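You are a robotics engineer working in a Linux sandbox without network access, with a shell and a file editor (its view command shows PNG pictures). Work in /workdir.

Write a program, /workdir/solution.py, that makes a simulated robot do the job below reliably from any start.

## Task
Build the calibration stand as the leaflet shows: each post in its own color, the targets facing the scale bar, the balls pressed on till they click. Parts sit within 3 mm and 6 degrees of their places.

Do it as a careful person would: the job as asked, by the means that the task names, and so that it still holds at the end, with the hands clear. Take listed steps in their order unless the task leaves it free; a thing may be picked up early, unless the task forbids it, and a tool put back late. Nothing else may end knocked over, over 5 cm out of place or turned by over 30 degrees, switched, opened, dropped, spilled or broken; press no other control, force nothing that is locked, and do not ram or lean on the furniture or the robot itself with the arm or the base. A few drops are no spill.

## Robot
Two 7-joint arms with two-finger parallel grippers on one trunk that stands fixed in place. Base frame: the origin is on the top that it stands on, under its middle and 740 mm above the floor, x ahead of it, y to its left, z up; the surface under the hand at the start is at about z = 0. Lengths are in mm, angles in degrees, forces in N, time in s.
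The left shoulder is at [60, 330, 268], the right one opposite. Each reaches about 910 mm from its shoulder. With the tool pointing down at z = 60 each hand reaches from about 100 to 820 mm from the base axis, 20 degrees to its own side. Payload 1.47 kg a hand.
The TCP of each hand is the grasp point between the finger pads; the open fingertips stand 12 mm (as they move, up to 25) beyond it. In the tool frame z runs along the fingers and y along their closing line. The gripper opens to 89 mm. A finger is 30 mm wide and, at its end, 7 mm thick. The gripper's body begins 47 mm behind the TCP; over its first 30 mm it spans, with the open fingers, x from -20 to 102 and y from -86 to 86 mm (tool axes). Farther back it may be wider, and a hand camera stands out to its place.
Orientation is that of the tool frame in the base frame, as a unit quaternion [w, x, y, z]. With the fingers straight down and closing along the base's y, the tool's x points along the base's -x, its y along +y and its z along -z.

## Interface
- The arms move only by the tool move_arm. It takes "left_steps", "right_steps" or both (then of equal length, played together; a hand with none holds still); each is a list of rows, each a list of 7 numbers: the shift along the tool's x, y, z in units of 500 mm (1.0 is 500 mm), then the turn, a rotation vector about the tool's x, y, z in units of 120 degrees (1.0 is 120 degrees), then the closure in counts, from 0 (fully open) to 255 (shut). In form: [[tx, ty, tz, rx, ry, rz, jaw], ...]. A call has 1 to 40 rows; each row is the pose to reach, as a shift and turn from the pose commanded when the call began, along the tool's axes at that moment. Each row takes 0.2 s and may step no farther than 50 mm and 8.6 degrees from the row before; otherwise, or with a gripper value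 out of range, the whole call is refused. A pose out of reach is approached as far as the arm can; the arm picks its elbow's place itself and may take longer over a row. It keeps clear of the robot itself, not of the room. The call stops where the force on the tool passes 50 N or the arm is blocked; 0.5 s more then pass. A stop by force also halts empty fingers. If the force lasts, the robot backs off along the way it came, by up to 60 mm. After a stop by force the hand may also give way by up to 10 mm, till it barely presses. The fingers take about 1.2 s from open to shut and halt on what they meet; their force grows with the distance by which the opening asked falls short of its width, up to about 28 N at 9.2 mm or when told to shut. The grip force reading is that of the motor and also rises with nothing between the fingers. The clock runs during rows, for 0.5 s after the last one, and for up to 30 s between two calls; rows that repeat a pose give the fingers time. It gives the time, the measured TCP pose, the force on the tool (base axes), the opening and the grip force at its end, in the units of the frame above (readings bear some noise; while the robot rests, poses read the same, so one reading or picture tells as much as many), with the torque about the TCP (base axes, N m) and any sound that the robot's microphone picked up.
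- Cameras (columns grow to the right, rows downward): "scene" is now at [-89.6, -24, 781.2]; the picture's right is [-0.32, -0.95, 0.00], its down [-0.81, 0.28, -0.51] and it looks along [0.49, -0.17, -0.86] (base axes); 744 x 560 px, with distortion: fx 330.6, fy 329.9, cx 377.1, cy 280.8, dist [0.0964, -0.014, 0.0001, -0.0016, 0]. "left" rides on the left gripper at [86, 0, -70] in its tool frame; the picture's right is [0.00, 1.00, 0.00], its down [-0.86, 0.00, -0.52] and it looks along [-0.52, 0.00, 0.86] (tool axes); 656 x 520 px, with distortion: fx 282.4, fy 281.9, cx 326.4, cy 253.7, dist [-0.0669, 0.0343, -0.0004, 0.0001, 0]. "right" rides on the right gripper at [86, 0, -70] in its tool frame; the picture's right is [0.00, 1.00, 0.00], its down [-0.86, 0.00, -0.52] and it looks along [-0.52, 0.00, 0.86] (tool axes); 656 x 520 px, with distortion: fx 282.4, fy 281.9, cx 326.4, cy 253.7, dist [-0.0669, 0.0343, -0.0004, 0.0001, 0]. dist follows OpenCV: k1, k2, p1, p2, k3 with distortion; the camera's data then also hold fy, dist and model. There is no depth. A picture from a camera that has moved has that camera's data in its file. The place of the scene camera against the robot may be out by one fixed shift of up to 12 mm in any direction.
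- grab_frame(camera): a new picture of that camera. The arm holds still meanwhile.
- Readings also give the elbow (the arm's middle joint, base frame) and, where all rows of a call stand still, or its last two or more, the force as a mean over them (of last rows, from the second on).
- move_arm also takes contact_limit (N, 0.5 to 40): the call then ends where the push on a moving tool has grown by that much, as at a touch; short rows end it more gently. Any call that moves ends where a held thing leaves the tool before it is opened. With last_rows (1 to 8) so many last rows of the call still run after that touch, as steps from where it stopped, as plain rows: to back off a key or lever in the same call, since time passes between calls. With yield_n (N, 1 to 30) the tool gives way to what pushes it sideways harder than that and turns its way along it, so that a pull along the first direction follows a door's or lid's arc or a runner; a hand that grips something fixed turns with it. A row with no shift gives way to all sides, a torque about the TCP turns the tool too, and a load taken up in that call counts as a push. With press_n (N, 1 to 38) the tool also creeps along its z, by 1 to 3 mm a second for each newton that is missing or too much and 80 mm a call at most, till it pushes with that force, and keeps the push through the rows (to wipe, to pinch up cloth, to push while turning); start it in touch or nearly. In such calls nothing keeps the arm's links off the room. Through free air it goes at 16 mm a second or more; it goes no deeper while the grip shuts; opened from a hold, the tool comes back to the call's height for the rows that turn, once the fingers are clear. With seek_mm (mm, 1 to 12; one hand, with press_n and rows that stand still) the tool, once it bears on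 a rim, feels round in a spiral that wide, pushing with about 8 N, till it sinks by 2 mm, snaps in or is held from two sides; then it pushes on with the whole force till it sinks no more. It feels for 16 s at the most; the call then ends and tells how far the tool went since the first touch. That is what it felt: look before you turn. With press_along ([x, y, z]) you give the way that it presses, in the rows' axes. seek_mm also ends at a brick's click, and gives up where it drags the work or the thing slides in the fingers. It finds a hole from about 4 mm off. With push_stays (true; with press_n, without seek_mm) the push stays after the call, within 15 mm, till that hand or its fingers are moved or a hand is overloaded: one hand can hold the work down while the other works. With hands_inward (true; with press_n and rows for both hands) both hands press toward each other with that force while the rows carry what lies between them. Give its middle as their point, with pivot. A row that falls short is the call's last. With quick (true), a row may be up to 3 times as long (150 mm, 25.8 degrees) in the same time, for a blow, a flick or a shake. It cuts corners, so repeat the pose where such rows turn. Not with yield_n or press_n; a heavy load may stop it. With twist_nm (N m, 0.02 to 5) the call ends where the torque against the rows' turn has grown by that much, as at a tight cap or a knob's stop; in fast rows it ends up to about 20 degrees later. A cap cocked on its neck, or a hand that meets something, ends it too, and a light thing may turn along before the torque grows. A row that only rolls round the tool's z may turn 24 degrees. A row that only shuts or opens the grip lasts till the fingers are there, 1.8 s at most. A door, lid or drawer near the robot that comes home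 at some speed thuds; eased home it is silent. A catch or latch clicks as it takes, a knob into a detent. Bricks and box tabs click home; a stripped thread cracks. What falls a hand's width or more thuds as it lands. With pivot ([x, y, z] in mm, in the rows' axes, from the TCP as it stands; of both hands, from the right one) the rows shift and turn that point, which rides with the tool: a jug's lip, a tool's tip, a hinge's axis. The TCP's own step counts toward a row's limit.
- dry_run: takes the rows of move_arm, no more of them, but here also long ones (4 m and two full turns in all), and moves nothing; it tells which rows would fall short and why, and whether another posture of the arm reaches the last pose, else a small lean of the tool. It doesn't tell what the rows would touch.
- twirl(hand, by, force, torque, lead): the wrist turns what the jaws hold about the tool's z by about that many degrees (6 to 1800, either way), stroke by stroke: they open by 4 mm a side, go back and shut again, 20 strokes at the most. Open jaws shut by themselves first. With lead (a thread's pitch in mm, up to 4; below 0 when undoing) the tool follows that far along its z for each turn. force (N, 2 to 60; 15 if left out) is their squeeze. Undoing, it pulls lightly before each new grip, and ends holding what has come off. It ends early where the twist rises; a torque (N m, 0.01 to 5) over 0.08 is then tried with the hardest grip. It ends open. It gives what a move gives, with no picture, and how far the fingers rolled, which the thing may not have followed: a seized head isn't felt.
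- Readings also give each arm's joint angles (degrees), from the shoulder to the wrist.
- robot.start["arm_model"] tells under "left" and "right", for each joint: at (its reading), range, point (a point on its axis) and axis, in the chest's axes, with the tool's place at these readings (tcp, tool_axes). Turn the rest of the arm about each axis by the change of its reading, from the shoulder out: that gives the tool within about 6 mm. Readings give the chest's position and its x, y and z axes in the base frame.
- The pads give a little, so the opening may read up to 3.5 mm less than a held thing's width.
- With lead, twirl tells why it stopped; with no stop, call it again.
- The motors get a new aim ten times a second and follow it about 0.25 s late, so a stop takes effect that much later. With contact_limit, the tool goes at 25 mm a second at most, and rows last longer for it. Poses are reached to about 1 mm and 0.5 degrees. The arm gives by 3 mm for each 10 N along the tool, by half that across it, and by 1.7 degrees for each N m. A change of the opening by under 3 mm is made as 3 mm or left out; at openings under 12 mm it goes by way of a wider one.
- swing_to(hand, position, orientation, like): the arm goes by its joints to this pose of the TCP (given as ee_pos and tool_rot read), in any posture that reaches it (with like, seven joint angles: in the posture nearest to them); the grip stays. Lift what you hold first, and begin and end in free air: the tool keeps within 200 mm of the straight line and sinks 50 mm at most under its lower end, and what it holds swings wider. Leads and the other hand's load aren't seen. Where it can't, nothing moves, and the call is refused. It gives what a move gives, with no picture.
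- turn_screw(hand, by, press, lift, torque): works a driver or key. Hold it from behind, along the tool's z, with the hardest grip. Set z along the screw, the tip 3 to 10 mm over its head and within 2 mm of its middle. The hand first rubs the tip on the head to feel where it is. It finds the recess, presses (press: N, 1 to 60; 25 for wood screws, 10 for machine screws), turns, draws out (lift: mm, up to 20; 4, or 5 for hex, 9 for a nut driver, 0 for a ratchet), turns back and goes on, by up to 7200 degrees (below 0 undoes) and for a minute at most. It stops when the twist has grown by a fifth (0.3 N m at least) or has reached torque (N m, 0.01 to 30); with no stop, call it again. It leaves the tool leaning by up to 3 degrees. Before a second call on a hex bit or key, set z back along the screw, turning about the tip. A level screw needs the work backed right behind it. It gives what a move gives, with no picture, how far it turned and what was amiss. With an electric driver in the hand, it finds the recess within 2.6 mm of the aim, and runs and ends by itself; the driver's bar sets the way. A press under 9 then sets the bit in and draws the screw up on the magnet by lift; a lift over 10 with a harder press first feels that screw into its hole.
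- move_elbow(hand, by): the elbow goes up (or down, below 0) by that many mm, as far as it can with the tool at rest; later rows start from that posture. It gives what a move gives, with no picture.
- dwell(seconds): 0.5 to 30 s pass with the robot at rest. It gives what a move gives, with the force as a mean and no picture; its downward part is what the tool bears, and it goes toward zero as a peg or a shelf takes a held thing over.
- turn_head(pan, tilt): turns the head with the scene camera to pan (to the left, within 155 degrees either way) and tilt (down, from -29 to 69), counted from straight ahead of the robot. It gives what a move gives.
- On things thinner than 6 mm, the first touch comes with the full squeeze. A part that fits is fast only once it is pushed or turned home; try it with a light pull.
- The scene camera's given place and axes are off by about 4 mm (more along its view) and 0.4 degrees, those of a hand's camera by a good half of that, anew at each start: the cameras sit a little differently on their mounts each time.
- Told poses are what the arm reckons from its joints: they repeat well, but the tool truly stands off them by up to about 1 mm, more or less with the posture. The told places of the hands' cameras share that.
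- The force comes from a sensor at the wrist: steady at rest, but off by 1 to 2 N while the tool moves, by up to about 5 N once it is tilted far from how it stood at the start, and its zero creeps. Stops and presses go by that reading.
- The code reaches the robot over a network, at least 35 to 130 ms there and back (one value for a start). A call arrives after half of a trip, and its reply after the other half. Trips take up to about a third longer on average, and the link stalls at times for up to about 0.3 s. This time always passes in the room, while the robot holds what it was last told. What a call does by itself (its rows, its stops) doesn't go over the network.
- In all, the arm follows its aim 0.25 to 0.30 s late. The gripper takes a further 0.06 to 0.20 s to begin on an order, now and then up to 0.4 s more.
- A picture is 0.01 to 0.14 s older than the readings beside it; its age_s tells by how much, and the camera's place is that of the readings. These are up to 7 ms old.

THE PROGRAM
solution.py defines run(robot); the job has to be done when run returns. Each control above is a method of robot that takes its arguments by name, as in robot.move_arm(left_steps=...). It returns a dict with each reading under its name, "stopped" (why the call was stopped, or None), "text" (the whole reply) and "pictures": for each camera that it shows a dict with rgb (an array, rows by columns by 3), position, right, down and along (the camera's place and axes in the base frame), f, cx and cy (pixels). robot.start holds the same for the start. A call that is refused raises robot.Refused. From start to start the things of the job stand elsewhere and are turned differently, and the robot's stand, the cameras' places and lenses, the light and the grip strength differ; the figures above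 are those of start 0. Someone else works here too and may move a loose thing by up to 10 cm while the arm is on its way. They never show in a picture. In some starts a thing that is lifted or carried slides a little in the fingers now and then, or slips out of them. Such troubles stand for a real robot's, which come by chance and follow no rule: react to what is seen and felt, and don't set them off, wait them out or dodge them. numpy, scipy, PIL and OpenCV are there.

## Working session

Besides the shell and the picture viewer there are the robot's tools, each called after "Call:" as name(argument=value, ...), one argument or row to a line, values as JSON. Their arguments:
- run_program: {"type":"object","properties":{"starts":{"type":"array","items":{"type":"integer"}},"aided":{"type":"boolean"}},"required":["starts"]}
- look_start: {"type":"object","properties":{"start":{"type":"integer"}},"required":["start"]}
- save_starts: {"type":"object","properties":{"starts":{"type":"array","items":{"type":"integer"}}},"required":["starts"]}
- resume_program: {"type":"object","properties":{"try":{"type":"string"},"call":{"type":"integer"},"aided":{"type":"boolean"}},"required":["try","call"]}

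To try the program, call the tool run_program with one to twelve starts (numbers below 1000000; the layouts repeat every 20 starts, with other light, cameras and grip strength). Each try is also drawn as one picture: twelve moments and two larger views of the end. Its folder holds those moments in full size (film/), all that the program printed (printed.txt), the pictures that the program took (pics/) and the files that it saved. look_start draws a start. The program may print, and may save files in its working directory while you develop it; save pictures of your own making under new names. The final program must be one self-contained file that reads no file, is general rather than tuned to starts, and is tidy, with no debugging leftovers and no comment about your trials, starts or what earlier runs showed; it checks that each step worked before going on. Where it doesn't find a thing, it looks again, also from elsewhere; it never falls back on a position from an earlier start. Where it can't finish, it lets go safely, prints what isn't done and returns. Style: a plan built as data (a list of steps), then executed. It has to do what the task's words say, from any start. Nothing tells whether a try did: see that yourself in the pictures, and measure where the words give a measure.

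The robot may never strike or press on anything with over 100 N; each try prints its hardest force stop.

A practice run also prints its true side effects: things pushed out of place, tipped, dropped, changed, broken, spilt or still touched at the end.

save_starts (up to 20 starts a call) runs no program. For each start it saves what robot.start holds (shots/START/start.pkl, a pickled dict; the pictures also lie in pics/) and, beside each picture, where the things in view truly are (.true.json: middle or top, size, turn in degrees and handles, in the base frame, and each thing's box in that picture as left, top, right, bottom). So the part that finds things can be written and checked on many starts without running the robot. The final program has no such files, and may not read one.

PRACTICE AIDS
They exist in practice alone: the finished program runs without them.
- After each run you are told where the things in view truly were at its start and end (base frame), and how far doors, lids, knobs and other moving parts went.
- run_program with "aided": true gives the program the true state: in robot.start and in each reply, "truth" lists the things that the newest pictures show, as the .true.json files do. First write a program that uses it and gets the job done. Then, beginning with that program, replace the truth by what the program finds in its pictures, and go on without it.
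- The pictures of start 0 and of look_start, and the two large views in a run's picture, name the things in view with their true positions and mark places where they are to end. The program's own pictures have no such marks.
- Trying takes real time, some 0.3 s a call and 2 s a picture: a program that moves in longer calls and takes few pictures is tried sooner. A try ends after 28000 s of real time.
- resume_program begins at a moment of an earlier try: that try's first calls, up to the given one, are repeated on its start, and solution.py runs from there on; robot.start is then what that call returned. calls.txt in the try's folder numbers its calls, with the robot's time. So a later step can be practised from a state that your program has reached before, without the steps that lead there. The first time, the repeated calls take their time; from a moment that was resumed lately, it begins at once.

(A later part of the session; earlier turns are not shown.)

```bash
cd /workdir && cat src/70_build.py
```

```text
# ---------------------------------------------------------------- the job

SHIFT_TOLERANCE, TURN_TOLERANCE = 3.0, 6.0
# Enough for a ball's click; a much harder push would slide the fingers down over the ball.
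PRESS_FORCE = 26.0
MOST_TROUBLES, MOST_REPEATS = 40, 7


class Builder:
    """Works through the plan, and goes back over whatever has gone wrong."""

    def __init__(self, robot):
        self.robot, self.world = robot, World()
        self.arms = [Arm(robot, side, self.world) for side in ('left', 'right')]
        self.arms[0].other, self.arms[1].other = self.arms[::-1]
        self.scout = Scout(self.world, self.arms)
        self.carry, self.shunned = None, []

    # -- checks

    def sight(self, thing, views, spread, reaches=REACHES, **options):
        return fit(thing, views, self.world.solids(thing), spread, reaches, **options)

    def check_facing(self, part, match, views):
        """Makes sure that the pattern on a part is on the side where it is taken to be."""
        for pose in [] if part.kind in ROUND else part.lookalikes(match.pose)[1:]:
            twin = self.sight(part, views, np.ones(6), (1.5, 1), pose=pose)
            if twin.support > 1.15 * abs(match.support) + 25:
                raise part.lose(f'the {part.name} faces another way')

    def is_seated(self, step, part, pose):
        shift, turn = step.offset(part, pose, self.world.plate)
        return norm(shift) < SHIFT_TOLERANCE and turn < TURN_TOLERANCE * (2 if part.kind == 'ball' else 1)

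    def is_on_post(self, step, part):
        """Whether a part is a ball on top of the step's post, pressed home or not."""
        shift = step.offset(part, part.pose, self.world.plate)[0]
        return bool(step.onto and part.kind == 'ball' and norm(shift[:2]) < 15 and abs(shift[2]) < 5)

    def take_stock(self):
        """Ticks off the steps whose parts are in their places; a ball on top of a post vouches for that post."""
        capped = [step.onto for step in PLAN for part in self.world.parts if self.is_on_post(step, part)]
        for step in self.open_steps():
            part = self.candidates(step)[0]
            if step.part in capped or self.is_seated(step, part, part.pose) and (part.clicked or not step.onto):
                part.seated = step

    def verify(self, step, part, views):
        match = self.sight(part, views, (2, 2, 2, 2, 2, 2))
        if match.share < 0.55 or not self.is_seated(step, part, match.pose):
            raise part.lose(f"the {part.name} doesn't seem to sit right")
        self.check_facing(part, match, views)
        part.pose, part.seated = match.pose, step

    def final_check(self):
        """Looks the finished stand over; a ball that is in its place vouches for its post."""
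        plate = self.world.plate
        views = self.scout.look_round(plate.middle + 50 * Z, (300, 300, 300))
        self.sight_plate(views)
        for part in self.world.parts:
            if part.kind != 'post':
                self.verify(part.seated, part, views)

    def sight_plate(self, views):
        """Follows the plate, which lies loose and may have been pushed along a little."""
        plate, spread, reaches = self.world.plate, (3, 3, 0.3, 0.05, 0.05, 0.7), (4, 2.5, 1.5, 1)
        match = self.sight(plate, views, spread, reaches)
        if match.seen <= 60:
            return
        for jog in 5 * COMPASS if match.share < 0.7 else []:
            match = better(match, self.sight(plate, views, spread, reaches, pose=plate.pose.shifted(jog)))
        if match.share < 0.45:
            for part in self.world.parts:
                if part.seated:
                    part.lose()
            raise plate.lose('the plate has moved')
        self.world.move_plate(match.pose)

    def sight_load(self, carry, views):
        """Follows a part as it slides in the fingers; how far a post has sunk or a ball rolled shows in its paint."""
        arm, part, line = carry.arm, carry.part, carry.arm.pose.R[:, 1]
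        frame = Pose(arm.pose(carry.grasp.point), np.c_[unit(np.cross(line, -Z)), line, unit(line[2] * line - Z)])
        play = 3 if part.kind == 'ball' else 1
        spread = (1, 1, 3, play, 1.5 * play, play)
        match = self.sight(part, views, spread, frame=frame)
        if part.kind in ROUND:
            evidence = Evidence(views[0], [s for s in self.world.solids(part) if s.paint != 'print'], FLOOR)
            sunk = [part.pose.shifted(-depth * Z) for depth in range(0, 30, 2)]
            rolled = [match.pose.swung(spin(line, roll), match.pose.p) for roll in (0, -20, 20, -40, 40, -60, 60)]
            slid = max(sunk if part.kind == 'post' else rolled, key=lambda pose: evidence.gain(part.solids(pose))[0])
            match = better(match, self.sight(part, views, spread, pose=slid, frame=frame))
        if match.share > 0.5:
            part.pose, arm.grip = match.pose, arm.pose.inverse() @ match.pose
        if match.seen > 40 and match.share < 0.3 or carry.askew:
            raise Trouble(f'the {part.name} has shifted in the fingers')

    def open_steps(self):
        return [step for step in PLAN if all(part.seated is not step for part in self.world.parts)]

    # -- handling

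    def pick(self, carry):
        """Closes the fingers on a part, after a last look from just above it."""
        arm, part, grasp = carry.arm, carry.part, carry.grasp
        grip = part.pose.inverse() @ grasp.tool
        self.carry, self.scout.views = carry, []
        self.shunned.append(grasp.tool)
        arm.set_opening(grasp.opening)
        arm.travel(arm.reach([grasp.tool.shifted(grasp.rise), grasp.tool], hand_beads(grasp.opening),
                             self.world.room(part))[0])
        views = [arm.picture()]
        match = self.sight(part, views, LEVEL)
        if match.seen > 25:
            if match.share < 0.5 or norm(match.pose(part.core) - part.middle) > 4:
                raise part.lose(f'the {part.name} is not where it was')
            self.check_facing(part, match, views)
            part.pose = match.pose
        tool = part.pose @ grip
        if not arm.can_slide(tool):
            raise Trouble(f'the {part.name} is out of reach this way')
        arm.slide(tool.shifted(0.7 * grasp.rise), contact_limit=12)
        if arm.slide(tool, 5, contact_limit=8)['stopped'] and norm(arm.pose.p - tool.p) > 2.5:
            raise part.lose(f'the fingers met something above the {part.name}')
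        arm.set_opening(0)
        if abs(arm.opening - grasp.width + 1) > 4:
            raise part.lose(f'the fingers missed the {part.name}')
        match = self.sight(part, [arm.picture()], (3, 3, 0.3, 0.3, 0.3, 4), (4, 2.5, 1.5, 1))
        part.pose = match.pose if match.share > 0.5 else part.pose
        arm.load, arm.grip, arm.held_opening = part, arm.pose.inverse() @ part.pose, arm.opening
        self.shunned.pop()

    def lift(self, carry):
        """Raises the held part; one that lies on the table is first drawn out from under whatever hangs over it."""
        arm, part = carry.arm, carry.part
        beads, solids = arm.beads(), self.world.solids(part) + HEAD_POLE + ARM_BASES
        part.clicked = False

        def ease(way):
            path = np.array([way / 2, way] + [way + height * Z for height in (8, 16, 24, 32)])
            return min(gap_to(solids, arm.pose(beads[:, :3]) + path[:, None], beads[:, 3]).min(), 0) - norm(way) / 20

        ways = [np.zeros(3)] + [length * way + Z for length in (20, 50, 100) for way in spin(Z, range(0, 360, 30)) @ X]
        way = max(ways, key=ease) if part.lowest() < 4 else ways[0]
        arm.slide(arm.pose.shifted(way + carry.grasp.rise), 10, via=[arm.pose.shifted(way)])

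    def bring(self, carry, height):
        """Takes the held part to some height above its goal."""
        arm = carry.arm
        tool = carry.goal @ arm.grip.inverse()
        arm.travel(arm.reach([tool.shifted(height * Z), tool])[0])

    def aim(self, step, carry):
        """Looks at the part in the fingers and at its seat, and gives the tool's pose that brings them together."""
        arm, part, views = carry.arm, carry.part, [carry.arm.picture()]
        self.sight_plate(views)
        self.sight_load(carry, views)
        goal = min(step.goals(self.world.plate), key=lambda goal: norm(goal.step_to(part.pose)[3:]))
        if part.kind in ROUND:
            goal = Pose(goal.p, onto(part.pose.R[:, 2], Z) @ part.pose.R)
        if step.onto:
            post = next(p for p in self.world.parts if p.name == step.onto)
            post.pose = self.world.plate.pose @ post.seated.seat
            match = self.sight(post, views, (0.7, 0.7, 0.3, 0.2, 0.2, 0.1), (5, 3, 2, 1), frame=post.pose)
            if match.seen > 25 and match.share < 0.4:
                raise post.lose(f'the {post.name} is not in its socket')
            post.pose = match.pose
            goal.p[:2] = post.pose(POST_LENGTHS[post.shape[0].paint] * Z)[:2]
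        return goal @ arm.grip.inverse()

    def insert(self, step, carry):
        """Lowers the held part onto its seat, feeling for the opening where it lands on a rim.

        One picture tells least about how far off a thing is, so later attempts aim a little farther and nearer.
        """
        arm = carry.arm
        for farther in (0, 2.2, -2.2):
            arm.slide(self.aim(step, carry).shifted((step.depth + 8) * Z), 8, contact_limit=6)
            tool = self.aim(step, carry).shifted(farther * unit(np.cross(arm.pose.R[:, 1], Z)))
            if not arm.can_slide(tool):
                raise Trouble(f"the {carry.part.name}'s seat is out of reach this way")
            beyond, via = tool.shifted((-5 if step.onto else -1.5) * Z), [tool.shifted((step.depth + 6) * Z)] * 2
            for _ in range(5):
                height = arm.pose.p[2]
                touched, via = arm.slide(beyond, 2.5, via, contact_limit=6)['stopped'], []
                note('insert' if height - tool.p[2] > step.depth + 4 else 'again', arm.pose.p - tool.p, arm.force)
                if arm.pose.p[2] - tool.p[2] < 2.5 or height - arm.pose.p[2] < 0.4:
                    break
            for options in ({}, {'seek_mm': 4}):
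                if arm.pose.p[2] - tool.p[2] > 2.5 and not carry.part.clicked:
                    arm.push(10, 10, **options)
                    note('seek' if options else 'plain', arm.pose.p - tool.p, arm.force)
            down = -4 < arm.pose.p[2] - tool.p[2] < 0.6 * step.depth
            if carry.part.clicked or down and (touched or not step.onto):
                carry.part.pose = tool @ arm.grip
                return
            arm.slide(Pose([*arm.pose.p[:2], tool.p[2] + step.depth + 40], arm.pose.R), 10)
        raise Trouble(f"the {carry.part.name} won't go in")

    def press(self, step, arm):
        """Presses the held ball home, then stands its post upright again."""
        arm.push(PRESS_FORCE, 10)
        note('press', arm.load.pose.p - (self.world.plate.pose @ step.seat).p, arm.force, arm.load.clicked)
        for _ in range(2):
            shift = ((self.world.plate.pose @ step.seat).p - arm.load.pose.p) * [1, 1, 0]
            arm.slide(arm.pose.shifted(shift), 3)
            note('centre', shift, arm.force)

    def release(self, carry):
        arm = carry.arm
        arm.load, self.scout.views = None, []
        arm.set_opening(carry.grasp.opening)
        arm.slide(arm.pose.shifted(HOVER * Z), 15)

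    def lay_down(self, carry):
        """Lowers the held part onto the table at its goal, and sees whether it has stayed there."""
        arm, part = carry.arm, carry.part
        self.bring(carry, HOVER)
        arm.slide((carry.goal @ arm.grip.inverse()).shifted(-Z), 4, contact_limit=5)
        self.release(carry)
        part.pose = self.world.settled(part, part.pose)
        match = self.sight(part, [arm.picture()], LEVEL)
        if match.share > 0.85 and match.seen > 100 and part.kind not in ROUND:
            part.pose = match.pose
        else:
            part.lose()

    def fit_part(self, step, carry, in_place):
        """Takes a part to its seat, presses it on if it is a ball, and checks it.

        A ball that is in place already is only pressed once more; if that too is silent, it was home before.
        """
        arm, part = carry.arm, carry.part
        note('carry', step.title, carry.arm.side, carry.grasp.tool, carry.goal @ carry.part.pose.inverse() @ carry.grasp.tool, round(carry.cost, 1))
        self.pick(carry)
        if not in_place:
            self.lift(carry)
            self.bring(carry, step.lift)
            self.insert(step, carry)
        if step.onto:
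            self.press(step, arm)
            if not (part.clicked or in_place):
                self.sight_load(carry, [arm.picture()])
            part.pose.p[2] = carry.goal.p[2]
        self.release(carry)
        part.clicked |= in_place
        if step.onto and not part.clicked:
            raise part.lose(f'the ball on the {step.onto} has not clicked')
        views = [arm.picture()]
        self.sight_plate(views)
        self.verify(step, part, views)

    def candidates(self, step):
        """The loose parts that would do for a step, the nearest first."""
        seat = (self.world.plate.pose @ step.seat).p
        parts = [part for part in self.world.parts if part.name == step.part and not part.seated]
        return sorted(parts, key=lambda part: norm(part.pose.p - seat))

    def perform(self, steps):
        """One attempt at one of some steps whose order is free; if none can be done at once, it makes way for one."""
        plate, planner = self.world.plate, Planner(self.world, self.arms, self.shunned)
        for step in steps:
            parts = self.candidates(step)
            on_post = self.is_on_post(step, parts[0])
            carry = planner.carry(parts[:1] if on_post else parts, step.goals(plate), step.lift)
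            if carry:
                return self.fit_part(step, carry, on_post)
        return self.make_way(steps[0], self.candidates(steps[0])[0], planner)

    # -- getting over trouble

    def make_way(self, step, part, planner):
        """Lays a part down afresh, else pushes it free, else clears its neighbours away."""
        carry = planner.regrasp(step, part) or planner.removal(part)
        shove = not carry and planner.shove(part)
        carry = carry or not shove and planner.clearing(part)
        if carry:
            note('detour', carry.part, carry.arm.side, carry.grasp.tool, carry.goal @ carry.part.pose.inverse() @ carry.grasp.tool, f'{carry.part.name[:3]}{carry.cost:.0f}')
            self.pick(carry)
            self.lift(carry)
            self.lay_down(carry)
        elif shove:
            self.push_free(part, *shove)
        else:
            self.shunned = []
            raise part.lose(f'there is no way to take the {part.name}')

    def push_free(self, part, arm, start, end):
        """Pushes a part along gently with the shut fingertips."""
        note('shove', part, arm.side, start, end, '')
        self.shunned.append(start)
        self.scout.views = []
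        arm.set_opening(0)
        arm.travel(arm.reach([start.shifted(HOVER * Z), start, end])[0])
        part.lose()
        if not arm.slide(start, 5, contact_limit=5)['stopped']:
            arm.slide(end, 5, contact_limit=5)
        arm.slide(arm.pose.shifted(HOVER * Z), 15, via=[arm.pose.shifted(4 * unit(start.p - end.p))])

    def free_hands(self):
        """Leaves any held part at its goal or on the table, and draws the hands up."""
        self.scout.views = []
        for arm in self.arms:
            if arm.load and (self.carry.arrived or arm.load.clicked):
                arm.load.lose()
                self.release(self.carry)
            elif arm.load:
                self.put_aside(arm)
            elif arm.pose.p[2] < 280:
                arm.back_off()

    def put_aside(self, arm):
        """Lays the held part on a free spot that the arm can reach, near if possible."""
        part, grasp = arm.load, self.carry.grasp
        arm.slide(arm.pose.shifted(30 * Z), 10, contact_limit=15)
        held = Grasp(arm.pose, grasp.rise, grasp.point, grasp.width, grasp.opening, 0)
        for count in (4, 12):
            goals = sum(self.world.lay_downs(part, count), []) + self.world.drop_offs(part, 3, count)
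            carry = Planner(self.world, self.arms).carry_by(arm, part, [held], goals, HOVER)
            if carry:
                return self.lay_down(carry)
        return self.let_go(arm)

    def let_go(self, arm):
        """Lowers the held part onto whatever is under it, or aslant where the arm can't go straight down."""
        part, down = arm.load, -arm.pose.p[2] * Z
        ways = [down] + [down + length * way for length in (60, 150) for way in COMPASS]
        way = next((way for way in ways if arm.can_slide(arm.pose.shifted(way))), down)
        arm.slide(arm.pose.shifted(way), 6, contact_limit=5)
        self.release(self.carry)
        part.lose()

    def advance(self):
        """Does the next thing that is due; tells when the stand is built and checked."""
        if not self.scout.ready:
            self.scout.get_bearings()
        for thing in [self.world.plate] + self.world.parts:
            if thing.lost:
                self.scout.search(thing)
        self.take_stock()
        steps = self.open_steps()
        if steps:
            self.perform([step for step in steps if step.stage == steps[0].stage])
        else:
            self.final_check()
        return not steps

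    def build(self):
        troubles, troubled = [], False
        for _ in range(len(PLAN) + 2 * MOST_TROUBLES):
            try:
                if troubled:
                    self.free_hands()
                troubled = False
                if self.advance():
                    return True
            except (Trouble, self.robot.Refused) as trouble:
                print(f'Going back over it: {trouble}.')
                note('TROUBLE', trouble)
                troubles, troubled = troubles + [str(trouble)], True
                if len(troubles) == MOST_TROUBLES or troubles.count(str(trouble)) == MOST_REPEATS:
                    break
        return False

    def withdraw(self):
        for arm in self.arms:
            try:
                if arm.load:
                    self.let_go(arm)
                elif arm.pose.p[2] < 200:
                    arm.back_off()
                arm.park()
            except (Trouble, self.robot.Refused) as trouble:
                print(f'While withdrawing: {trouble}.')


def run(robot):
    builder = Builder(robot)
    checked = builder.build()
    builder.withdraw()
    for step in builder.open_steps():
        print(f'Not done: {step.title}.')
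    print('The stand is built and checked.' if checked else 'The stand could not be checked as finished.')
```

```bash
cd /workdir && cat src/20_parts.py src/25_plan.py
```

```text
# ---------------------------------------------------------------- the kit

# Colours as they appear once a picture is balanced on the table's wood, with their factors in shade and in light.
PAINTS = {
    'wood': ((200, 165, 105), 0.4, 1.2), 'black': ((36, 38, 39), 0.5, 1.35), 'slate': ((66, 68, 68), 0.55, 1.25),
    'holder': ((60, 61, 59), 0.5, 2.0), 'frame': ((110, 110, 106), 0.35, 1.7), 'gray': ((90, 88, 82), 0.4, 1.6),
    'steel': ((110, 105, 95), 0.2, 2.3), 'alu': ((200, 202, 198), 0.5, 1.3), 'white': ((198, 194, 182), 0.5, 1.3),
    'paper': ((170, 163, 150), 0.55, 1.45), 'ink': ((36, 33, 29), 0.3, 1.8), 'print': ((185, 177, 160), 0.15, 1.3),
    'red': ((100, 16, 15), 0.4, 2.2), 'yellow': ((140, 100, 15), 0.45, 1.7), 'blue': ((20, 48, 80), 0.45, 2.3),
    'orange': ((200, 100, 45), 0.45, 1.3), 'finger': ((40, 37, 32), 0.3, 2.0), 'stripe': ((50, 49, 47), 0.3, 1.6),
}
# Gloss and blur can make a strong colour this much paler.
FADING = {'red': 0.25, 'blue': 0.2, 'yellow': 0.65}
# Upright faces in these paints take on some of the table's colour; bare metal may mirror it outright.
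TINTED, TINT = ('gray', 'paper', 'ink', 'white', 'alu', 'stripe'), np.float32([0, 0.3, 0.12])
MIRRORING = ('alu',)
PLATE_TOP, SEAT_HEIGHT, RACK_TOP = 16.0, 18.0, 9.0
POST_LENGTHS = {'red': 80.0, 'yellow': 140.0, 'blue': 110.0}
TIP_LENGTH = 10.0
SOCKETS = {'red': (35, 85), 'yellow': (40, 0), 'blue': (35, -85)}
SLOTS = {'left': (-8, 48), 'right': (-8, -48)}
PIN_X, PIN_Y = -48, 70
SOCKET_TOP, SLOT_TOP, PIN_TOP = 40.0, 32.0, 36.0
POST_HOLDERS = [(35, 60), (35, 0), (35, -60)]
TARGET_HOLDERS = [(-35, 40), (-35, -40)]
BALL_RADIUS, BALL_HEIGHT = 19.0, 29.0


def plate_shape():
    """Of the slab only the top has a crisp outline: its lower edges merge with its shadow."""
    shape = [box((-69.7, 69.7), (-114.7, 114.7), z, 'black', crisp)
             for z, crisp in (((4, PLATE_TOP), False), ((PLATE_TOP, PLATE_TOP + 0.05), True))]
    shape += [box((x - 7.4, x + 7.4), (y - 19.4, y + 19.4), (PLATE_TOP, SLOT_TOP), 'frame') for x, y in SLOTS.values()]
    shape += [rod(x, y, (PLATE_TOP, SOCKET_TOP), 13.3, colour) for colour, (x, y) in SOCKETS.items()]
    shape += [box((x - 4, x + 4), (y - 16, y + 16), (SLOT_TOP, SLOT_TOP + 0.1), 'ink', False)
              for x, y in SLOTS.values()]
    shape += [rod(x, y, (SOCKET_TOP, SOCKET_TOP + 0.1), 8, 'ink', False) for x, y in SOCKETS.values()]
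    return shape + [rod(PIN_X, y, (PLATE_TOP, PIN_TOP), 4, 'steel', False) for y in (-PIN_Y, PIN_Y)]


def rack_shape():
    shape = [box((-59.6, 59.6), (-89.6, 89.6), (1.8, RACK_TOP), 'slate')]
    shape += [box((x - 8, x + 8), (y - 20, y + 20), (RACK_TOP, 20), 'holder', False) for x, y in TARGET_HOLDERS]
    return shape + [rod(x, y, (RACK_TOP, 22), 12, 'holder', False) for x, y in POST_HOLDERS]


def strip_shape():
    shape = [box((-24.6, 24.6), (-94.6, 94.6), (1.8, RACK_TOP), 'slate')]
    return shape + [rod(0, y, (RACK_TOP, 18), 4, 'holder', False) for y in (-65, 0, 65)]


def leaflet_shape():
    """The sheet leans back from its lower edge, which is the origin, onto a prop."""
    sheet = box((0, 2), (-209, 209), (0, 298), 'print').moved(Pose((0, 0, 3), spin(Y, 28.5)))
    prop = box((-2, 0), (-200, 200), (0, 260), 'print', False).moved(Pose((193, 0, 0), spin(Y, -11)))
    return [sheet, prop, box((8, 193), (-209, 209), (0, 3), 'print', False)]


def case_shape():
    return [box((-75, 75), (-100, 100), (0, 66), 'orange')]


def lens_shape():
    return [rod(0, 0, (0, 79), 33, 'ink')]


def bar_shape():
    shape = [box((-85, 85), (-12, 12), (0, 12), 'alu')]
    shape += [box((x - 5, x + 5), (-9, 9), (12, 12.1), 'stripe') for x in range(-50, 51, 20)]
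    return shape + [rod(x, 0, (-0.1, 12.1), 4.5, 'ink', False) for x in (-PIN_Y, PIN_Y)]


def target_shape():
    """The checkered face looks along -x; the origin is the end of the tab."""
    shape = [box((-2.9, 2.9), (-24.6, 24.6), (18.2, 67.8), 'gray'), box((-2.9, 2.9), (-14.8, 14.8), (0, 18.2), 'gray')]
    for i, j in itertools.product((0, 1), (0, 1)):
        shape.append(box((-3.1, -2.9), (23 * i - 23, 23 * i), (20 + 23 * j, 43 + 23 * j), 'ink' if i == j else 'paper'))
    return shape


def post_shape(colour):
    neck = POST_LENGTHS[colour] - TIP_LENGTH
    return [rod(0, 0, (0, neck), 6.85, colour), rod(0, 0, (neck, neck + TIP_LENGTH), 4, 'steel', False)]


def ball_shape():
    """The origin is the sphere's centre; the collar opens along -z."""
    return [sphere((0, 0, 0), BALL_RADIUS, 'white'), rod(0, 0, (0.3 - BALL_HEIGHT, -16.5), 8.7, 'ink')]


# How each kind of part can rest: what is up in its own frame, and the height of its origin above the floor.
TIPPED = spin(Y, 68) @ Z
RESTS = {'bar': [(Z, 0), (-Z, 12), (Y, 12), (-Y, 12), (X, 85), (-X, 85)],
         'target': [(-X, 3), (X, 3), (Z, 0), (Y, 24.6), (-Y, 24.6), (-Z, 67.8)],
         'post': [(X, 7), (Z, 0)], 'ball': [(Z, BALL_HEIGHT), (TIPPED, BALL_RADIUS)]}
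ROUND = ('post', 'ball')
# Moves about its middle after which a part looks much the same.
LOOKALIKES = {'bar': [Pose(shift * X, spin(X, roll)) for roll in (0, 90, 180, 270) for shift in (0, -20, 20)],
              'post': [Pose(), Pose(R=spin(X, 180))],
              'target': [Pose(R=spin(X, roll) @ spin(Z, yaw)) for roll in (0, 90, 180, 270) for yaw in (0, 180)],
              'ball': [Pose()] + [Pose(R=onto(Z, way)) for way in directions(60)]}


class Trouble(Exception):
    """A step did not work out this time."""


@dataclass(eq=False)
class Thing:
    name: str
    kind: str
    shape: list
    pose: Pose = None
    seated: object = None
    lost: bool = True
    clicked: bool = False
    probes: tuple = None

    def solids(self, pose=None):
        return [s.moved(pose or self.pose) for s in self.shape]

    @property
    def core(self):
        """The middle of its main solid, in its own frame."""
        return self.shape[0].pose.p

    @property
    def middle(self):
        return self.pose(self.core)

    @property
    def landmarks(self):
        """Its middle, and a point toward either end, in its own frame."""
        half = self.shape[0].half
        return self.core + np.outer((0, -0.75, 0.75), half * EYE[half.argmax()])

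    def beads(self):
        """Spheres (x, y, z, radius) that cover it, in its own frame."""
        beads = []
        for solid in self.shape:
            h = solid.half
            if solid.kind == 'ball':
                beads.append(np.r_[solid.pose.p, h[0]][None])
            elif h.min() > 1:
                radius = h.min() if solid.kind == 'rod' else 1.0
                axes = [np.linspace(radius - a, a - radius, 1 + int(np.ceil((a - radius) / 6))) for a in h]
                centres = solid.pose(np.array(list(itertools.product(*axes))))
                beads.append(np.c_[centres, np.full(len(centres), radius)])
        return np.vstack(beads)

    def spheres(self, pose=None):
        """The centres and radii of its beads where it is, or in some other pose."""
        return (pose or self.pose)(self.beads[:, :3]), self.beads[:, 3]

    def lowest(self, pose=None):
        centres, radii = self.spheres(pose)
        return (centres[:, 2] - radii).min()

    def lookalikes(self, pose):
        changes = LOOKALIKES.get(self.kind, [Pose(), flat(0, 0, 0, 180)])
        return [pose @ Pose(self.core) @ change @ Pose(-self.core) for change in changes]

    def lose(self, why=''):
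        """Takes it that the thing has to be found again; gives the trouble to raise."""
        self.lost, self.seated = True, None
        return Trouble(why)


# ---------------------------------------------------------------- the plan

@dataclass(eq=False)
class Step:
    """Put a part on its seat, given in the plate's frame, in one of some turns; it is guided over the last depth mm.

    Stages are taken in the leaflet's order; within a stage the order is free.
    """
    stage: int
    title: str
    part: str
    seat: Pose
    depth: float
    turns: tuple = (0,)
    onto: str = None

    @property
    def lift(self):
        """How high above its seat the part arrives."""
        return self.depth + 50

    def goals(self, plate):
        return [plate.pose @ self.seat @ flat(0, 0, 0, turn) for turn in self.turns]

    def offset(self, part, pose, plate):
        """How far a pose of the part is off the seat: the shift of its middle, and its turn."""
        goal = min(self.goals(plate), key=lambda goal: norm(goal.step_to(pose)[3:]))
        turn = angle(pose.R[:, 2], Z) if part.kind in ROUND else norm(goal.step_to(pose)[3:])
        return pose(part.core) - goal(part.core), turn


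ANY_TURN = tuple(range(0, 360, 15))
PLAN = [Step(1, 'scale bar on its pins', 'scale bar', flat(PIN_X, 0, SEAT_HEIGHT, 90), PIN_TOP - SEAT_HEIGHT, (0, 180))]
PLAN += [Step(2, f'target in the {side} slot, facing the bar', 'target', flat(*SLOTS[side], SEAT_HEIGHT),
              SLOT_TOP - SEAT_HEIGHT) for side in ('right', 'left')]
PLAN += [Step(3, f'{colour} post in its socket', f'{colour} post', flat(*SOCKETS[colour], SEAT_HEIGHT),
              SOCKET_TOP - SEAT_HEIGHT, ANY_TURN) for colour in ('yellow', 'blue', 'red')]
PLAN += [Step(4, f'ball pressed on the {colour} post', 'ball',
              flat(*SOCKETS[colour], SEAT_HEIGHT + POST_LENGTHS[colour] - TIP_LENGTH + BALL_HEIGHT),
              TIP_LENGTH, ANY_TURN, onto=f'{colour} post') for colour in ('red', 'blue', 'yellow')]
```

```bash
cd /workdir && cat src/50_world.py src/60_grasp.py
```

```text
# ---------------------------------------------------------------- what stands where

FLOOR = box((-2000, 2000), (-2000, 2000), (-100, 0), 'wood')
UNSEEN = box((230, 800), (-900, 900), (0, 275), 'wood')
# How far a thing may be off (shifts, then turns) when it rests on something level, and when it may lie anyhow.
LEVEL, ANYHOW = (6, 6, 0.3, 0.2, 0.2, 8), (6, 6, 6, 10, 10, 10)
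GOOD_SHARE, IMPOSSIBLE = 0.75, 0.3


class World:
    """The things on the table, as last seen."""

    def __init__(self):
        self.leaflet, self.plate, self.rack, self.strip, *_ = self.fixtures = [
            Thing(name, name, shape) for name, shape in (
                ('leaflet', leaflet_shape()), ('plate', plate_shape()), ('rack', rack_shape()),
                ('peg strip', strip_shape()), ('case', case_shape()), ('lens', lens_shape()))]
        self.parts = [Thing('scale bar', 'bar', bar_shape())] + [Thing('ball', 'ball', ball_shape()) for _ in SOCKETS]
        self.parts += [Thing(f'{colour} post', 'post', post_shape(colour)) for colour in SOCKETS]
        self.parts += [Thing('target', 'target', target_shape()) for _ in SLOTS]
        self.things = self.fixtures + self.parts
        self.table, self.unseen = box((-50, 750), (-900, 900), (-40, 0), 'wood'), [UNSEEN]
        self.random = np.random.default_rng(0)

    def solids(self, skip=None):
        return [s for t in self.things if t is not skip and not t.lost for s in t.solids()]

    def remembered(self, skip=None):
        """The solids of all things, with the lost ones where they were last."""
        return [s for t in self.things if t.pose and t is not skip for s in t.solids()]

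    def room(self, skip=None):
        """All that an arm has to keep clear of, with a wall behind the table."""
        wall = box(self.table.pose.p[0] + self.table.half[0] + np.array([35, 200]), (-2000, 2000), (0, 2000), 'wood')
        return [FLOOR, wall] + self.unseen + self.remembered(skip)

    def floor_under(self, point):
        """The height of the table, or of the board that lies on it there."""
        for board, top in ((self.plate, SEAT_HEIGHT), (self.rack, RACK_TOP), (self.strip, RACK_TOP)):
            if not board.lost and (np.abs(board.pose.local(point))[:2] < board.shape[0].half[:2]).all():
                return top
        return 0.0

    def settled(self, thing, pose):
        """The nearest pose in which a thing lies still on what is under it; a ball's collar may stay in the air."""
        middle, poses, rests = pose(thing.core), [], RESTS.get(thing.kind, [(Z, 0)])
        if thing.kind == 'ball' and pose.R[2, 2] < TIPPED[2]:
            rests = [(spin(Y, angle(pose.R[2], Z)) @ Z, BALL_RADIUS)]
        for up, height in rests:
            if thing.kind in ROUND:
                up = spin(Z, heading(pose.R[2])) @ up
            rest = pose.swung(onto(pose.R @ up, Z), middle)
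            poses.append(rest.shifted((height + self.floor_under(middle) * (thing.kind in RESTS) - rest.p[2]) * Z))
        return min(poses, key=lambda rest: norm(pose.step_to(rest) / [1, 1, 1, 4, 4, 4]))

    def slots_for(self, thing):
        """The holders and seats in which a thing may stand."""
        poses = [] if self.plate.lost else [self.plate.pose @ step.seat for step in PLAN if step.part == thing.name]
        holders = [] if self.rack.lost else {'post': POST_HOLDERS, 'target': TARGET_HOLDERS}.get(thing.kind, [])
        return poses + [self.rack.pose @ flat(0, 0, 0, yaw) @ flat(x, y, RACK_TOP)
                        for x, y in holders for yaw in (0, 180)]

    def face_rack(self):
        """The rack looks alike from both ends; the posts in it tell which end is which."""
        posts = [part.pose.p for part in self.parts if part.kind == 'post' and not part.lost]
        if posts and not self.rack.lost and np.median(self.rack.pose.local(posts)[:, 0]) < 0:
            self.rack.pose = self.rack.pose @ flat(0, 0, 0, 180)

    def free_spots(self, part, count):
        """Places on the table with room all round, not far from a part and the plate."""
        grid = np.stack(np.meshgrid(np.arange(200, 560, 20), np.arange(-600, 601, 20), [10]), -1).reshape(-1, 3)
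        space = np.minimum(distance_to(self.remembered(part) + HEAD_POLE, grid), distance_to(ARM_BASES, grid) - 45)
        cost = norm(grid - part.middle) + norm(grid - self.plate.middle) - 12 * np.minimum(space, 140)
        spots = []
        for spot in grid[np.argsort(cost)]:
            if (len(spots) < count and self.table.distance(spot - 40 * Z) < 1
                    and all(norm(spot - other) > 120 for other in spots)):
                spots.append(spot)
        return spots

    def lay_downs(self, part, count=4):
        """For each way in which a part can rest, its poses on some free spots of the table."""
        spots = self.free_spots(part, count)
        return [[Pose([*(spot - R @ part.core)[:2], height], R)
                 for spot in spots for R in spin(Z, np.arange(0, 360, 30)) @ onto(up, Z)]
                for up, height in RESTS[part.kind]]

    def drop_offs(self, part, height, count=4):
        """Poses of a part, tilted as it is, at some height over some free spots of the table."""
        return [flat(*spot[:2], height - part.lowest(), yaw) @ part.pose.shifted(-part.middle * [1, 1, 0])
                for spot in self.free_spots(part, count) for yaw in range(0, 360, 30)]

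    def move_plate(self, pose):
        """Moves the plate, and with it the parts that sit on it."""
        for part in self.parts:
            if part.seated:
                part.pose = pose @ self.plate.pose.inverse() @ part.pose
        self.plate.pose = pose

    def window(self, around=None, radius=0.0):
        """Limits in x and y: round a point, or of the whole table."""
        if around is None:
            return self.table.pose.p[:2, None] + np.outer(self.table.half[:2], (-1, 1))
        return around[:2, None] + np.array([-radius, radius])

    def refit(self, thing, views):
        """Fits a fixture anew, also from poses all round its own, since printed lines can pass for its edges."""
        hunt = Hunt(self, thing, [Evidence(view, self.solids(thing), self.table) for view in views])
        poses = [thing.pose] + [thing.pose.shifted(10 * way) for way in COMPASS]
        thing.pose = hunt.refine(poses, LEVEL, len(poses)).pose

    def leads(self, thing, views, around=None, radius=0.0):
        """Poses in which some views hint at a lost thing, the likeliest first."""
        hunt = Hunt(self, thing, [Evidence(view, self.solids(), self.table) for view in views])
        poses = [pose for pose in hunt.guesses(self.window(around, radius), 12) if hunt.merit(pose) > 15]
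        note('leads', thing, [view.number for view in views], *[(pose(thing.core).round(), round(hunt.merit(pose))) for pose in poses[:6]])
        return poses

    def find(self, things, views, around=None, radius=0.0):
        """Seeks things in some views, on the whole table or round a point; tells whether all were found."""
        for thing in things:
            thing.lost = True
        evidence = [Evidence(view, self.solids(), self.table) for view in views]
        for thing in things:
            match = Hunt(self, thing, evidence).best_match(self.window(around, radius))
            if match:
                thing.pose, thing.lost = match.pose, False
                note('found', thing, match)
                for item in evidence:
                    item.add(thing.solids())
        return not any(thing.lost for thing in things)


class Hunt:
    """The search for the pose of a thing that accounts best for what is odd in some views."""

    def __init__(self, world, thing, evidence):
        self.world, self.thing, self.evidence = world, thing, evidence
        self.others, self.slots, self.loose = world.solids(thing), world.slots_for(thing), thing.kind in RESTS
        self.boards = [FLOOR] + [t.solids()[0] for t in world.fixtures if not t.lost]

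    def gain(self, pose):
        return sum(item.gain(self.thing.solids(pose)) for item in self.evidence)

    def plausibility(self, pose):
        """High in a holder; lower lying still, then leaning, and lowest sunk into something or high in the air."""
        lean = min([angle(slot.R[:, 2], pose.R[:, 2]) for slot in self.slots if norm(slot.p - pose.p) < 3] + [90])
        if lean < 6:
            return 1.2 if lean < 1 else 1.1
        if not self.loose:
            return 1.0
        sunk = -gap_to(self.boards, *self.thing.spheres(pose))
        if sunk > 6 or self.thing.lowest(pose) > 50 and all(norm(slot.p - pose.p) > 25 for slot in self.slots):
            return IMPOSSIBLE
        if sunk > 3:
            return 0.5
        if norm(pose.step_to(self.world.settled(self.thing, pose))) < 2:
            return 1.0
        return 0.88 if gap_to(self.others, *self.thing.spheres(pose)) < 4 else 0.7

    def merit(self, pose):
        return self.gain(pose)[0] * self.plausibility(pose)

    def worth(self, match):
        return (self.gain(match.pose)[0] + 2 * match.support) * self.plausibility(match.pose)

    def credit(self, match):
        """Between different places the outline counts for more, as a near view makes any patch look large."""
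        return self.worth(match) * match.share ** 2

    def refine(self, poses, spread, count=1):
        """The best of the fits from the likeliest few of some poses."""
        matches = []
        for pose in sorted(poses, key=self.merit, reverse=True)[:count]:
            views = best_views([item.view for item in self.evidence], pose(self.thing.landmarks))
            matches.append(fit(self.thing, views, self.others, spread, pose=pose) if views else Match(pose))
        return max(matches, key=self.worth)

    def guesses(self, window, count):
        known = [pose for pose in self.slots + [self.thing.pose] if pose]
        poses = [pose for pose in known if (np.clip(pose.p[:2], *window.T) == pose.p[:2]).all()]
        for lean in (0, 0.6) if self.loose else (0,):
            poses += rough_poses(self.thing, self.evidence, window, self.world.random, count, lean)
        return sorted(poses, key=self.merit, reverse=True)[:count]

    def examine(self, guess):
        """The best fit near a guess, whether the thing stands in a holder, lies still, or leans."""
        thing = self.thing
        if not self.loose:
            return self.refine(thing.lookalikes(guess), LEVEL, 2)
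        guess = max(guess, self.refine([guess], ANYHOW).pose, key=self.merit)
        free = self.refine(thing.lookalikes(guess), ANYHOW, 2)
        near = [slot for slot in self.slots if norm(slot(thing.core) - free.pose(thing.core)) < 25]
        resting = [self.world.settled(thing, pose) for pose in thing.lookalikes(free.pose)]
        best = max(free, self.refine(near + resting, LEVEL, 3), key=self.worth)
        for _ in range(10):
            if best.share > GOOD_SHARE or best.seen < 20:
                break
            jogs = self.world.random.normal(size=(12, 6)) * ANYHOW
            trial = max((best.pose @ Pose(thing.core).nudged(jog) @ Pose(-thing.core) for jog in jogs), key=self.merit)
            best = max(best, self.refine(thing.lookalikes(trial), ANYHOW), key=self.worth)
        return best

    def best_match(self, window):
        matches = []
        for _ in range(2):
            for guess in self.guesses(window, 4):
                if self.merit(guess) <= 0:
                    break
                match = self.examine(guess)
                balance, total = self.gain(match.pose)
                note('  candidate', self.thing, match, round(balance), round(balance / (total + 1), 2), self.plausibility(match.pose))
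                if (match.share > 0.45 and match.seen > 20 and balance > 30 and match.share + balance / total > 0.85
                        and self.plausibility(match.pose) > IMPOSSIBLE):
                    matches.append(match)
                    if match.share > GOOD_SHARE and self.plausibility(match.pose) > 0.8:
                        return max(matches, key=self.credit)
        return max(matches, key=self.credit, default=None)


# ---------------------------------------------------------------- choosing how to carry a part

PITCHES = (0, -12, 12, -24, 24, -35, 35, -45, 45, -56, 56)
EASY_CARRY, STEEPEST, SHOVE = 5.0, 60.0, 50.0


def holds(part):
    """Where a part can be held: the point, the closing axis (None if round), the width, the bite and a cost."""
    if part.kind == 'bar':
        return [((x, 0, 6), axis, width, 12, abs(x) / 25) for x in (0, -20, 20, -40, 40, -60, 60, -76, 76)
                for axis, width in ((Y, 24), (Z, 12))]
    if part.kind == 'target':
        across = [((0, 0, z), Y, 49.2, 14, abs(z - 52) / 3) for z in (52, 62, 40, 28)] + [((0, 0, 4), Y, 29.6, 8, 10)]
        faces = [((0, y, z), X, 6, 12, 6) for y, z in ((-16, 58), (16, 58), (-16, 30), (16, 30), (0, 8))]
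        return across + [((0, 0, 52), X, 6, 14, 3), ((0, 0, 33.9), Z, 67.8, 12, 8)] + faces
    if part.kind == 'post':
        neck = 2 * part.core[2]
        ends = [((0, 0, z), None, 14, 10, 7) for z in (2, neck - 2)]
        return [((0, 0, z), None, 14, 18, (neck - 18 - z) / 25) for z in np.arange(neck - 18, 10, -20)] + ends
    return [((0, 0, 0), None, 38, 13, 0)]


def closing_lines(part, axis):
    """Directions along which the fingers can close on a part, each with a cost."""
    if axis is not None:
        line = part.pose.R @ axis
        return [(line, 0), (-line, 0)] if abs(line[2]) < 0.75 else []
    axis, compass = part.pose.R[:, 2], np.arange(0, 360, 15)
    if abs(axis[2]) > 0.95:
        return [(line, 0) for line in unit(np.cross(axis, spin(Z, compass) @ X))]
    level = unit(np.cross(axis, Z))
    if part.kind == 'post':
        return [(spin(axis, roll) @ level * side, abs(roll) / 5) for roll in (0, -20, 20, -40, 40) for side in (-1, 1)]
    return [(line, 8 * abs(line @ axis) ** 0.5) for line in spin(Z, compass) @ level]


def lean_cost(degrees):
    return abs(degrees) / 20 + (degrees / 40) ** 2


def blindness(part, R):
    """The cost of tool axes from which the hand's camera would miss a target's face or a ball's collar."""
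    if part.kind == 'ball':
        return 8 * (angle(R @ (X - Z), part.pose.R[:, 2]) < 28)
    return 2 * (part.kind == 'target' and R[:, 0] @ part.pose.R[:, 0] > 0)


@dataclass(eq=False)
class Grasp:
    """A pose of the tool and the way up from it; point is where the part is pinched, in the tool's frame."""
    tool: Pose
    rise: np.ndarray
    point: np.ndarray
    width: float
    opening: float
    cost: float

    def fits(self, solids):
        """Whether the hand has room round a part, on its way in and when shut."""
        wide, shut = hand_beads(self.opening), hand_beads(self.width + 3)
        way = self.tool(wide[:, :3]) + np.array([0, 0.15, 0.3])[:, None, None] * self.rise
        return min(gap_to(solids, way, wide[:, 3]).min(), gap_to(solids, self.tool(shut[:, :3]), shut[:, 3])) > 0.5


def grasps(part, world):
    """Tool poses that close on a part from above, with the fingertips just clear of what it lies on."""
    for point, axis, width, bite, cost in holds(part):
        at, tip = part.pose(point), fingertip(width)
        floor = world.floor_under(at)
        for (line, toll), pitch in itertools.product(closing_lines(part, axis), PITCHES):
            down = unit(line[2] * line - Z)
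            R = np.c_[np.cross(line, down), line, down] @ spin(Y, -pitch)
            corner = np.array([15.5 * np.clip(pitch / 12, -1, 1), 0, tip])
            inward = np.array([0, 0, tip - bite]) - corner
            deepest = min((at[2] - floor - 1.7 - abs(line[2]) * (width / 2 + 11)) / (R @ inward)[2], 1)
            if deepest * (R @ inward)[2] < 1:
                continue
            deep, shallow = corner + deepest * inward, corner + 0.25 * inward
            manners = [(Z, 8, deep, 0), (Z, 4, deep, 1)]
            manners += [(-R[:, 2], 5, deep, 1)] * bool(angle(R[:, 2], -Z) > 18)
            manners += [(Z, 4, corner + 0.5 * inward, 3)] * bool(deepest > 0.6)
            manners += [(-R[:, 2], 6, shallow * [-1, 1, 1], 6)] * bool(abs(pitch) > 30 and at[2] - floor > 30)
            for way, play, contact, price in manners:
                yield Grasp(Pose(at - R @ contact, R), HOVER * way, contact, width, width + 2 * play,
                            cost + toll + price + lean_cost(pitch) + blindness(part, R))


def crowding(tool, rise, beads, room):
    """The cost of how near the hand comes to things on its way down to a pose."""
    centres = tool(beads[:, :3]) + np.array([0, 0.2, 0.45, 0.7, 1])[:, None, None] * rise
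    near = [s for s in room if s.half.min() > 0.5 and s.distance(tool.p) < 260]
    gaps = np.array([(s.distance(centres) - beads[:, 3]).min() for s in near])
    if gaps.min() < 0.8 or gap_to(HEAD_POLE, centres, beads[:, 3]).min() < 10:
        return np.inf
    return (np.maximum(0, 7 - gaps) ** 2).sum() / 12


@dataclass
class Carry:
    arm: Arm
    part: Thing
    grasp: Grasp
    goal: Pose
    cost: float

    @property
    def askew(self):
        return angle(self.part.pose.R[:, 2], self.goal.R[:, 2]) > 25

    @property
    def arrived(self):
        """Whether the part is down at its goal, where it may be fast."""
        shift = self.part.pose.p - self.goal.p
        return norm(shift[:2]) < 20 and shift[2] < 5 and not self.askew


class Planner:
    """Chooses carries in the world as it stands now; tool poses near the shunned ones have failed before."""

    def __init__(self, world, arms, shunned=()):
        self.world, self.arms, self.shunned = world, arms, shunned
        self.crowded, self.strained = {}, {}

    def cost_at(self, arm, part, tool, opening, rise):
        """The cost of coming down to a pose; with no arm, only that of the crowding there."""
        key = (part, opening, *np.round(rise), *np.round(tool.p), *np.round(tool.R.ravel(), 2))
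        if key not in self.crowded:
            self.crowded[key] = crowding(tool, rise, hand_beads(opening), self.world.room(part))
        if arm and self.crowded[key] < np.inf and (arm, key) not in self.strained:
            self.strained[arm, key] = arm.reach([tool.shifted(rise), tool], hand_beads(opening),
                                                self.world.room(part))[1]
        return self.crowded[key] + self.strained.get((arm, key), 0)

    def options(self, part):
        return [grasp for grasp in grasps(part, self.world)
                if all(norm(tool.step_to(grasp.tool)) > 12 for tool in self.shunned)]

    def carry_by(self, arm, part, options, goals, lift):
        """The cheapest way for an arm to bring a part, by one of some grasps, lift mm above one of some goals."""
        pairs, axes, solids = [], np.array([goal.R for goal in goals]), part.solids()
        for grasp in options:
            grip = part.pose.inverse() @ grasp.tool
            leans = angle(axes @ grip.R[:, 2], -Z)
            pairs += [(grasp.cost + lean_cost(leans[i]), grasp, grip, goals[i])
                      for i in np.flatnonzero(leans < STEEPEST)]
        best, taking, effort = None, {}, len(self.strained)
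        for cost, grasp, grip, goal in sorted(pairs, key=lambda pair: pair[0]):
            bound = best.cost if best else np.inf
            if cost > 0.75 * bound - 0.3 or len(self.strained) - effort > (200 if best else 900):
                break
            if grasp not in taking:
                taking[grasp] = 0 if arm.load else (self.cost_at(arm, part, grasp.tool, grasp.opening, grasp.rise)
                                                    if grasp.fits(solids) else np.inf)
            cost += taking[grasp]
            if cost < bound:
                cost += self.cost_at(arm, part, goal @ grip, grasp.opening, lift * Z)
            if cost < bound:
                best = Carry(arm, part, grasp, goal, cost)
        return best

    def carry(self, parts, goals, lift):
        """A good carry of one of some parts to one of some goals, by either arm, or None."""
        best = None
        for part in parts:
            options = self.options(part)
            for arm in nearest_first(self.arms, (2 * part.middle + goals[0].p) / 3):
                carry = self.carry_by(arm, part, options, goals, lift)
                if carry and (not best or carry.cost < best.cost):
                    best = carry
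                if best and best.cost < EASY_CARRY:
                    return best
        return best

    def regrasp(self, step, part):
        """A carry that lays a part down so that it can be taken on to its seat."""
        for goals in self.world.lay_downs(part):
            for _ in range(4):
                carry = goals and self.carry([part], goals, HOVER)
                if not carry:
                    break
                was, part.pose = part.pose, carry.goal
                onward = self.carry([part], step.goals(self.world.plate), step.lift)
                part.pose = was
                if onward:
                    return carry
                goals = [goal for goal in goals if norm(goal.step_to(carry.goal)[3:]) > 35]
        return None

    def removal(self, part):
        """A carry that takes a part, as it lies, to a free spot; the fingers may keep it a little off the table."""
        carries = (self.carry([part], self.world.drop_offs(part, height), HOVER) for height in (0, 6, 14))
        return next(filter(None, carries), None)

    def clearing(self, part):
        """A carry that moves a loose neighbour out of a part's way."""
        neighbours = [other for other in self.world.parts if other is not part and not other.seated]
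        gaps = {other: distance_to(other.solids(), part.middle + 40 * Z) for other in neighbours}
        carries = (self.removal(other) for other in sorted(neighbours, key=gaps.get) if gaps[other] < 110)
        return next(filter(None, carries), None)

    def shove(self, part):
        """An arm, and the poses between which its shut fingertips push a part toward more room; or None."""
        hand, solids, others = hand_beads(0), part.solids(), self.world.solids(part) + HEAD_POLE + ARM_BASES
        centres, radii = part.spheres()
        options = []
        for yaw, aside in itertools.product(range(0, 360, 20), (0, -15, 15)):
            frame = flat(*part.middle[:2], 0, yaw) @ flat(0, aside)
            way, local = frame.R[:, 0], frame.local(centres)
            gaps = gap_to(others, centres + Z + np.multiply.outer((0, 8, 20, 35, SHOVE), way)[:, None], radii)
            inside = np.abs(local[:, 1]) < 7 + radii
            if gaps.min() < min(gaps[0], 0) - 1 or not inside.any():
                continue
            x, _, z = (local - np.outer(radii, X))[inside][(local[:, 0] - radii - local[:, 2] / 4)[inside].argmin()]
            room = min(distance_to(others, part.middle + SHOVE * way), 60)
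            for turn, pitch, drop in itertools.product((90, -90, 0, 180), (0, -15, 15, -30, 30), (8, 4, 1.5)):
                R = pointing(turn, pitch)
                tips = hand[hand[:, 2] > fingertip(0) - 12, :3] @ R.T
                tool = frame @ Pose((x - 4 - tips[:, 0].max(), -tips[:, 1].mean(), z - drop - tips[:, 2].min()), R)
                options.append((lean_cost(pitch) + (abs(aside) - drop) / 4 - room / 5, tool, way))
        for _, tool, way in sorted(options, key=lambda option: option[0]):
            path = [tool.shifted(share * SHOVE * way) for share in (0, 0.25, 0.5, 0.75, 1)]
            if (all(norm(other.step_to(tool)) > 12 for other in self.shunned)
                    and crowding(tool, HOVER * Z, hand, solids + [FLOOR]) < np.inf
                    and all(self.cost_at(None, part, pose, 0, HOVER * Z) < np.inf for pose in path)):
                for arm in nearest_first(self.arms, part.middle):
                    if arm.reach([tool.shifted(HOVER * Z), tool, path[-1]], hand)[0] is not None:
                        return arm, tool, path[-1]
        return None
```

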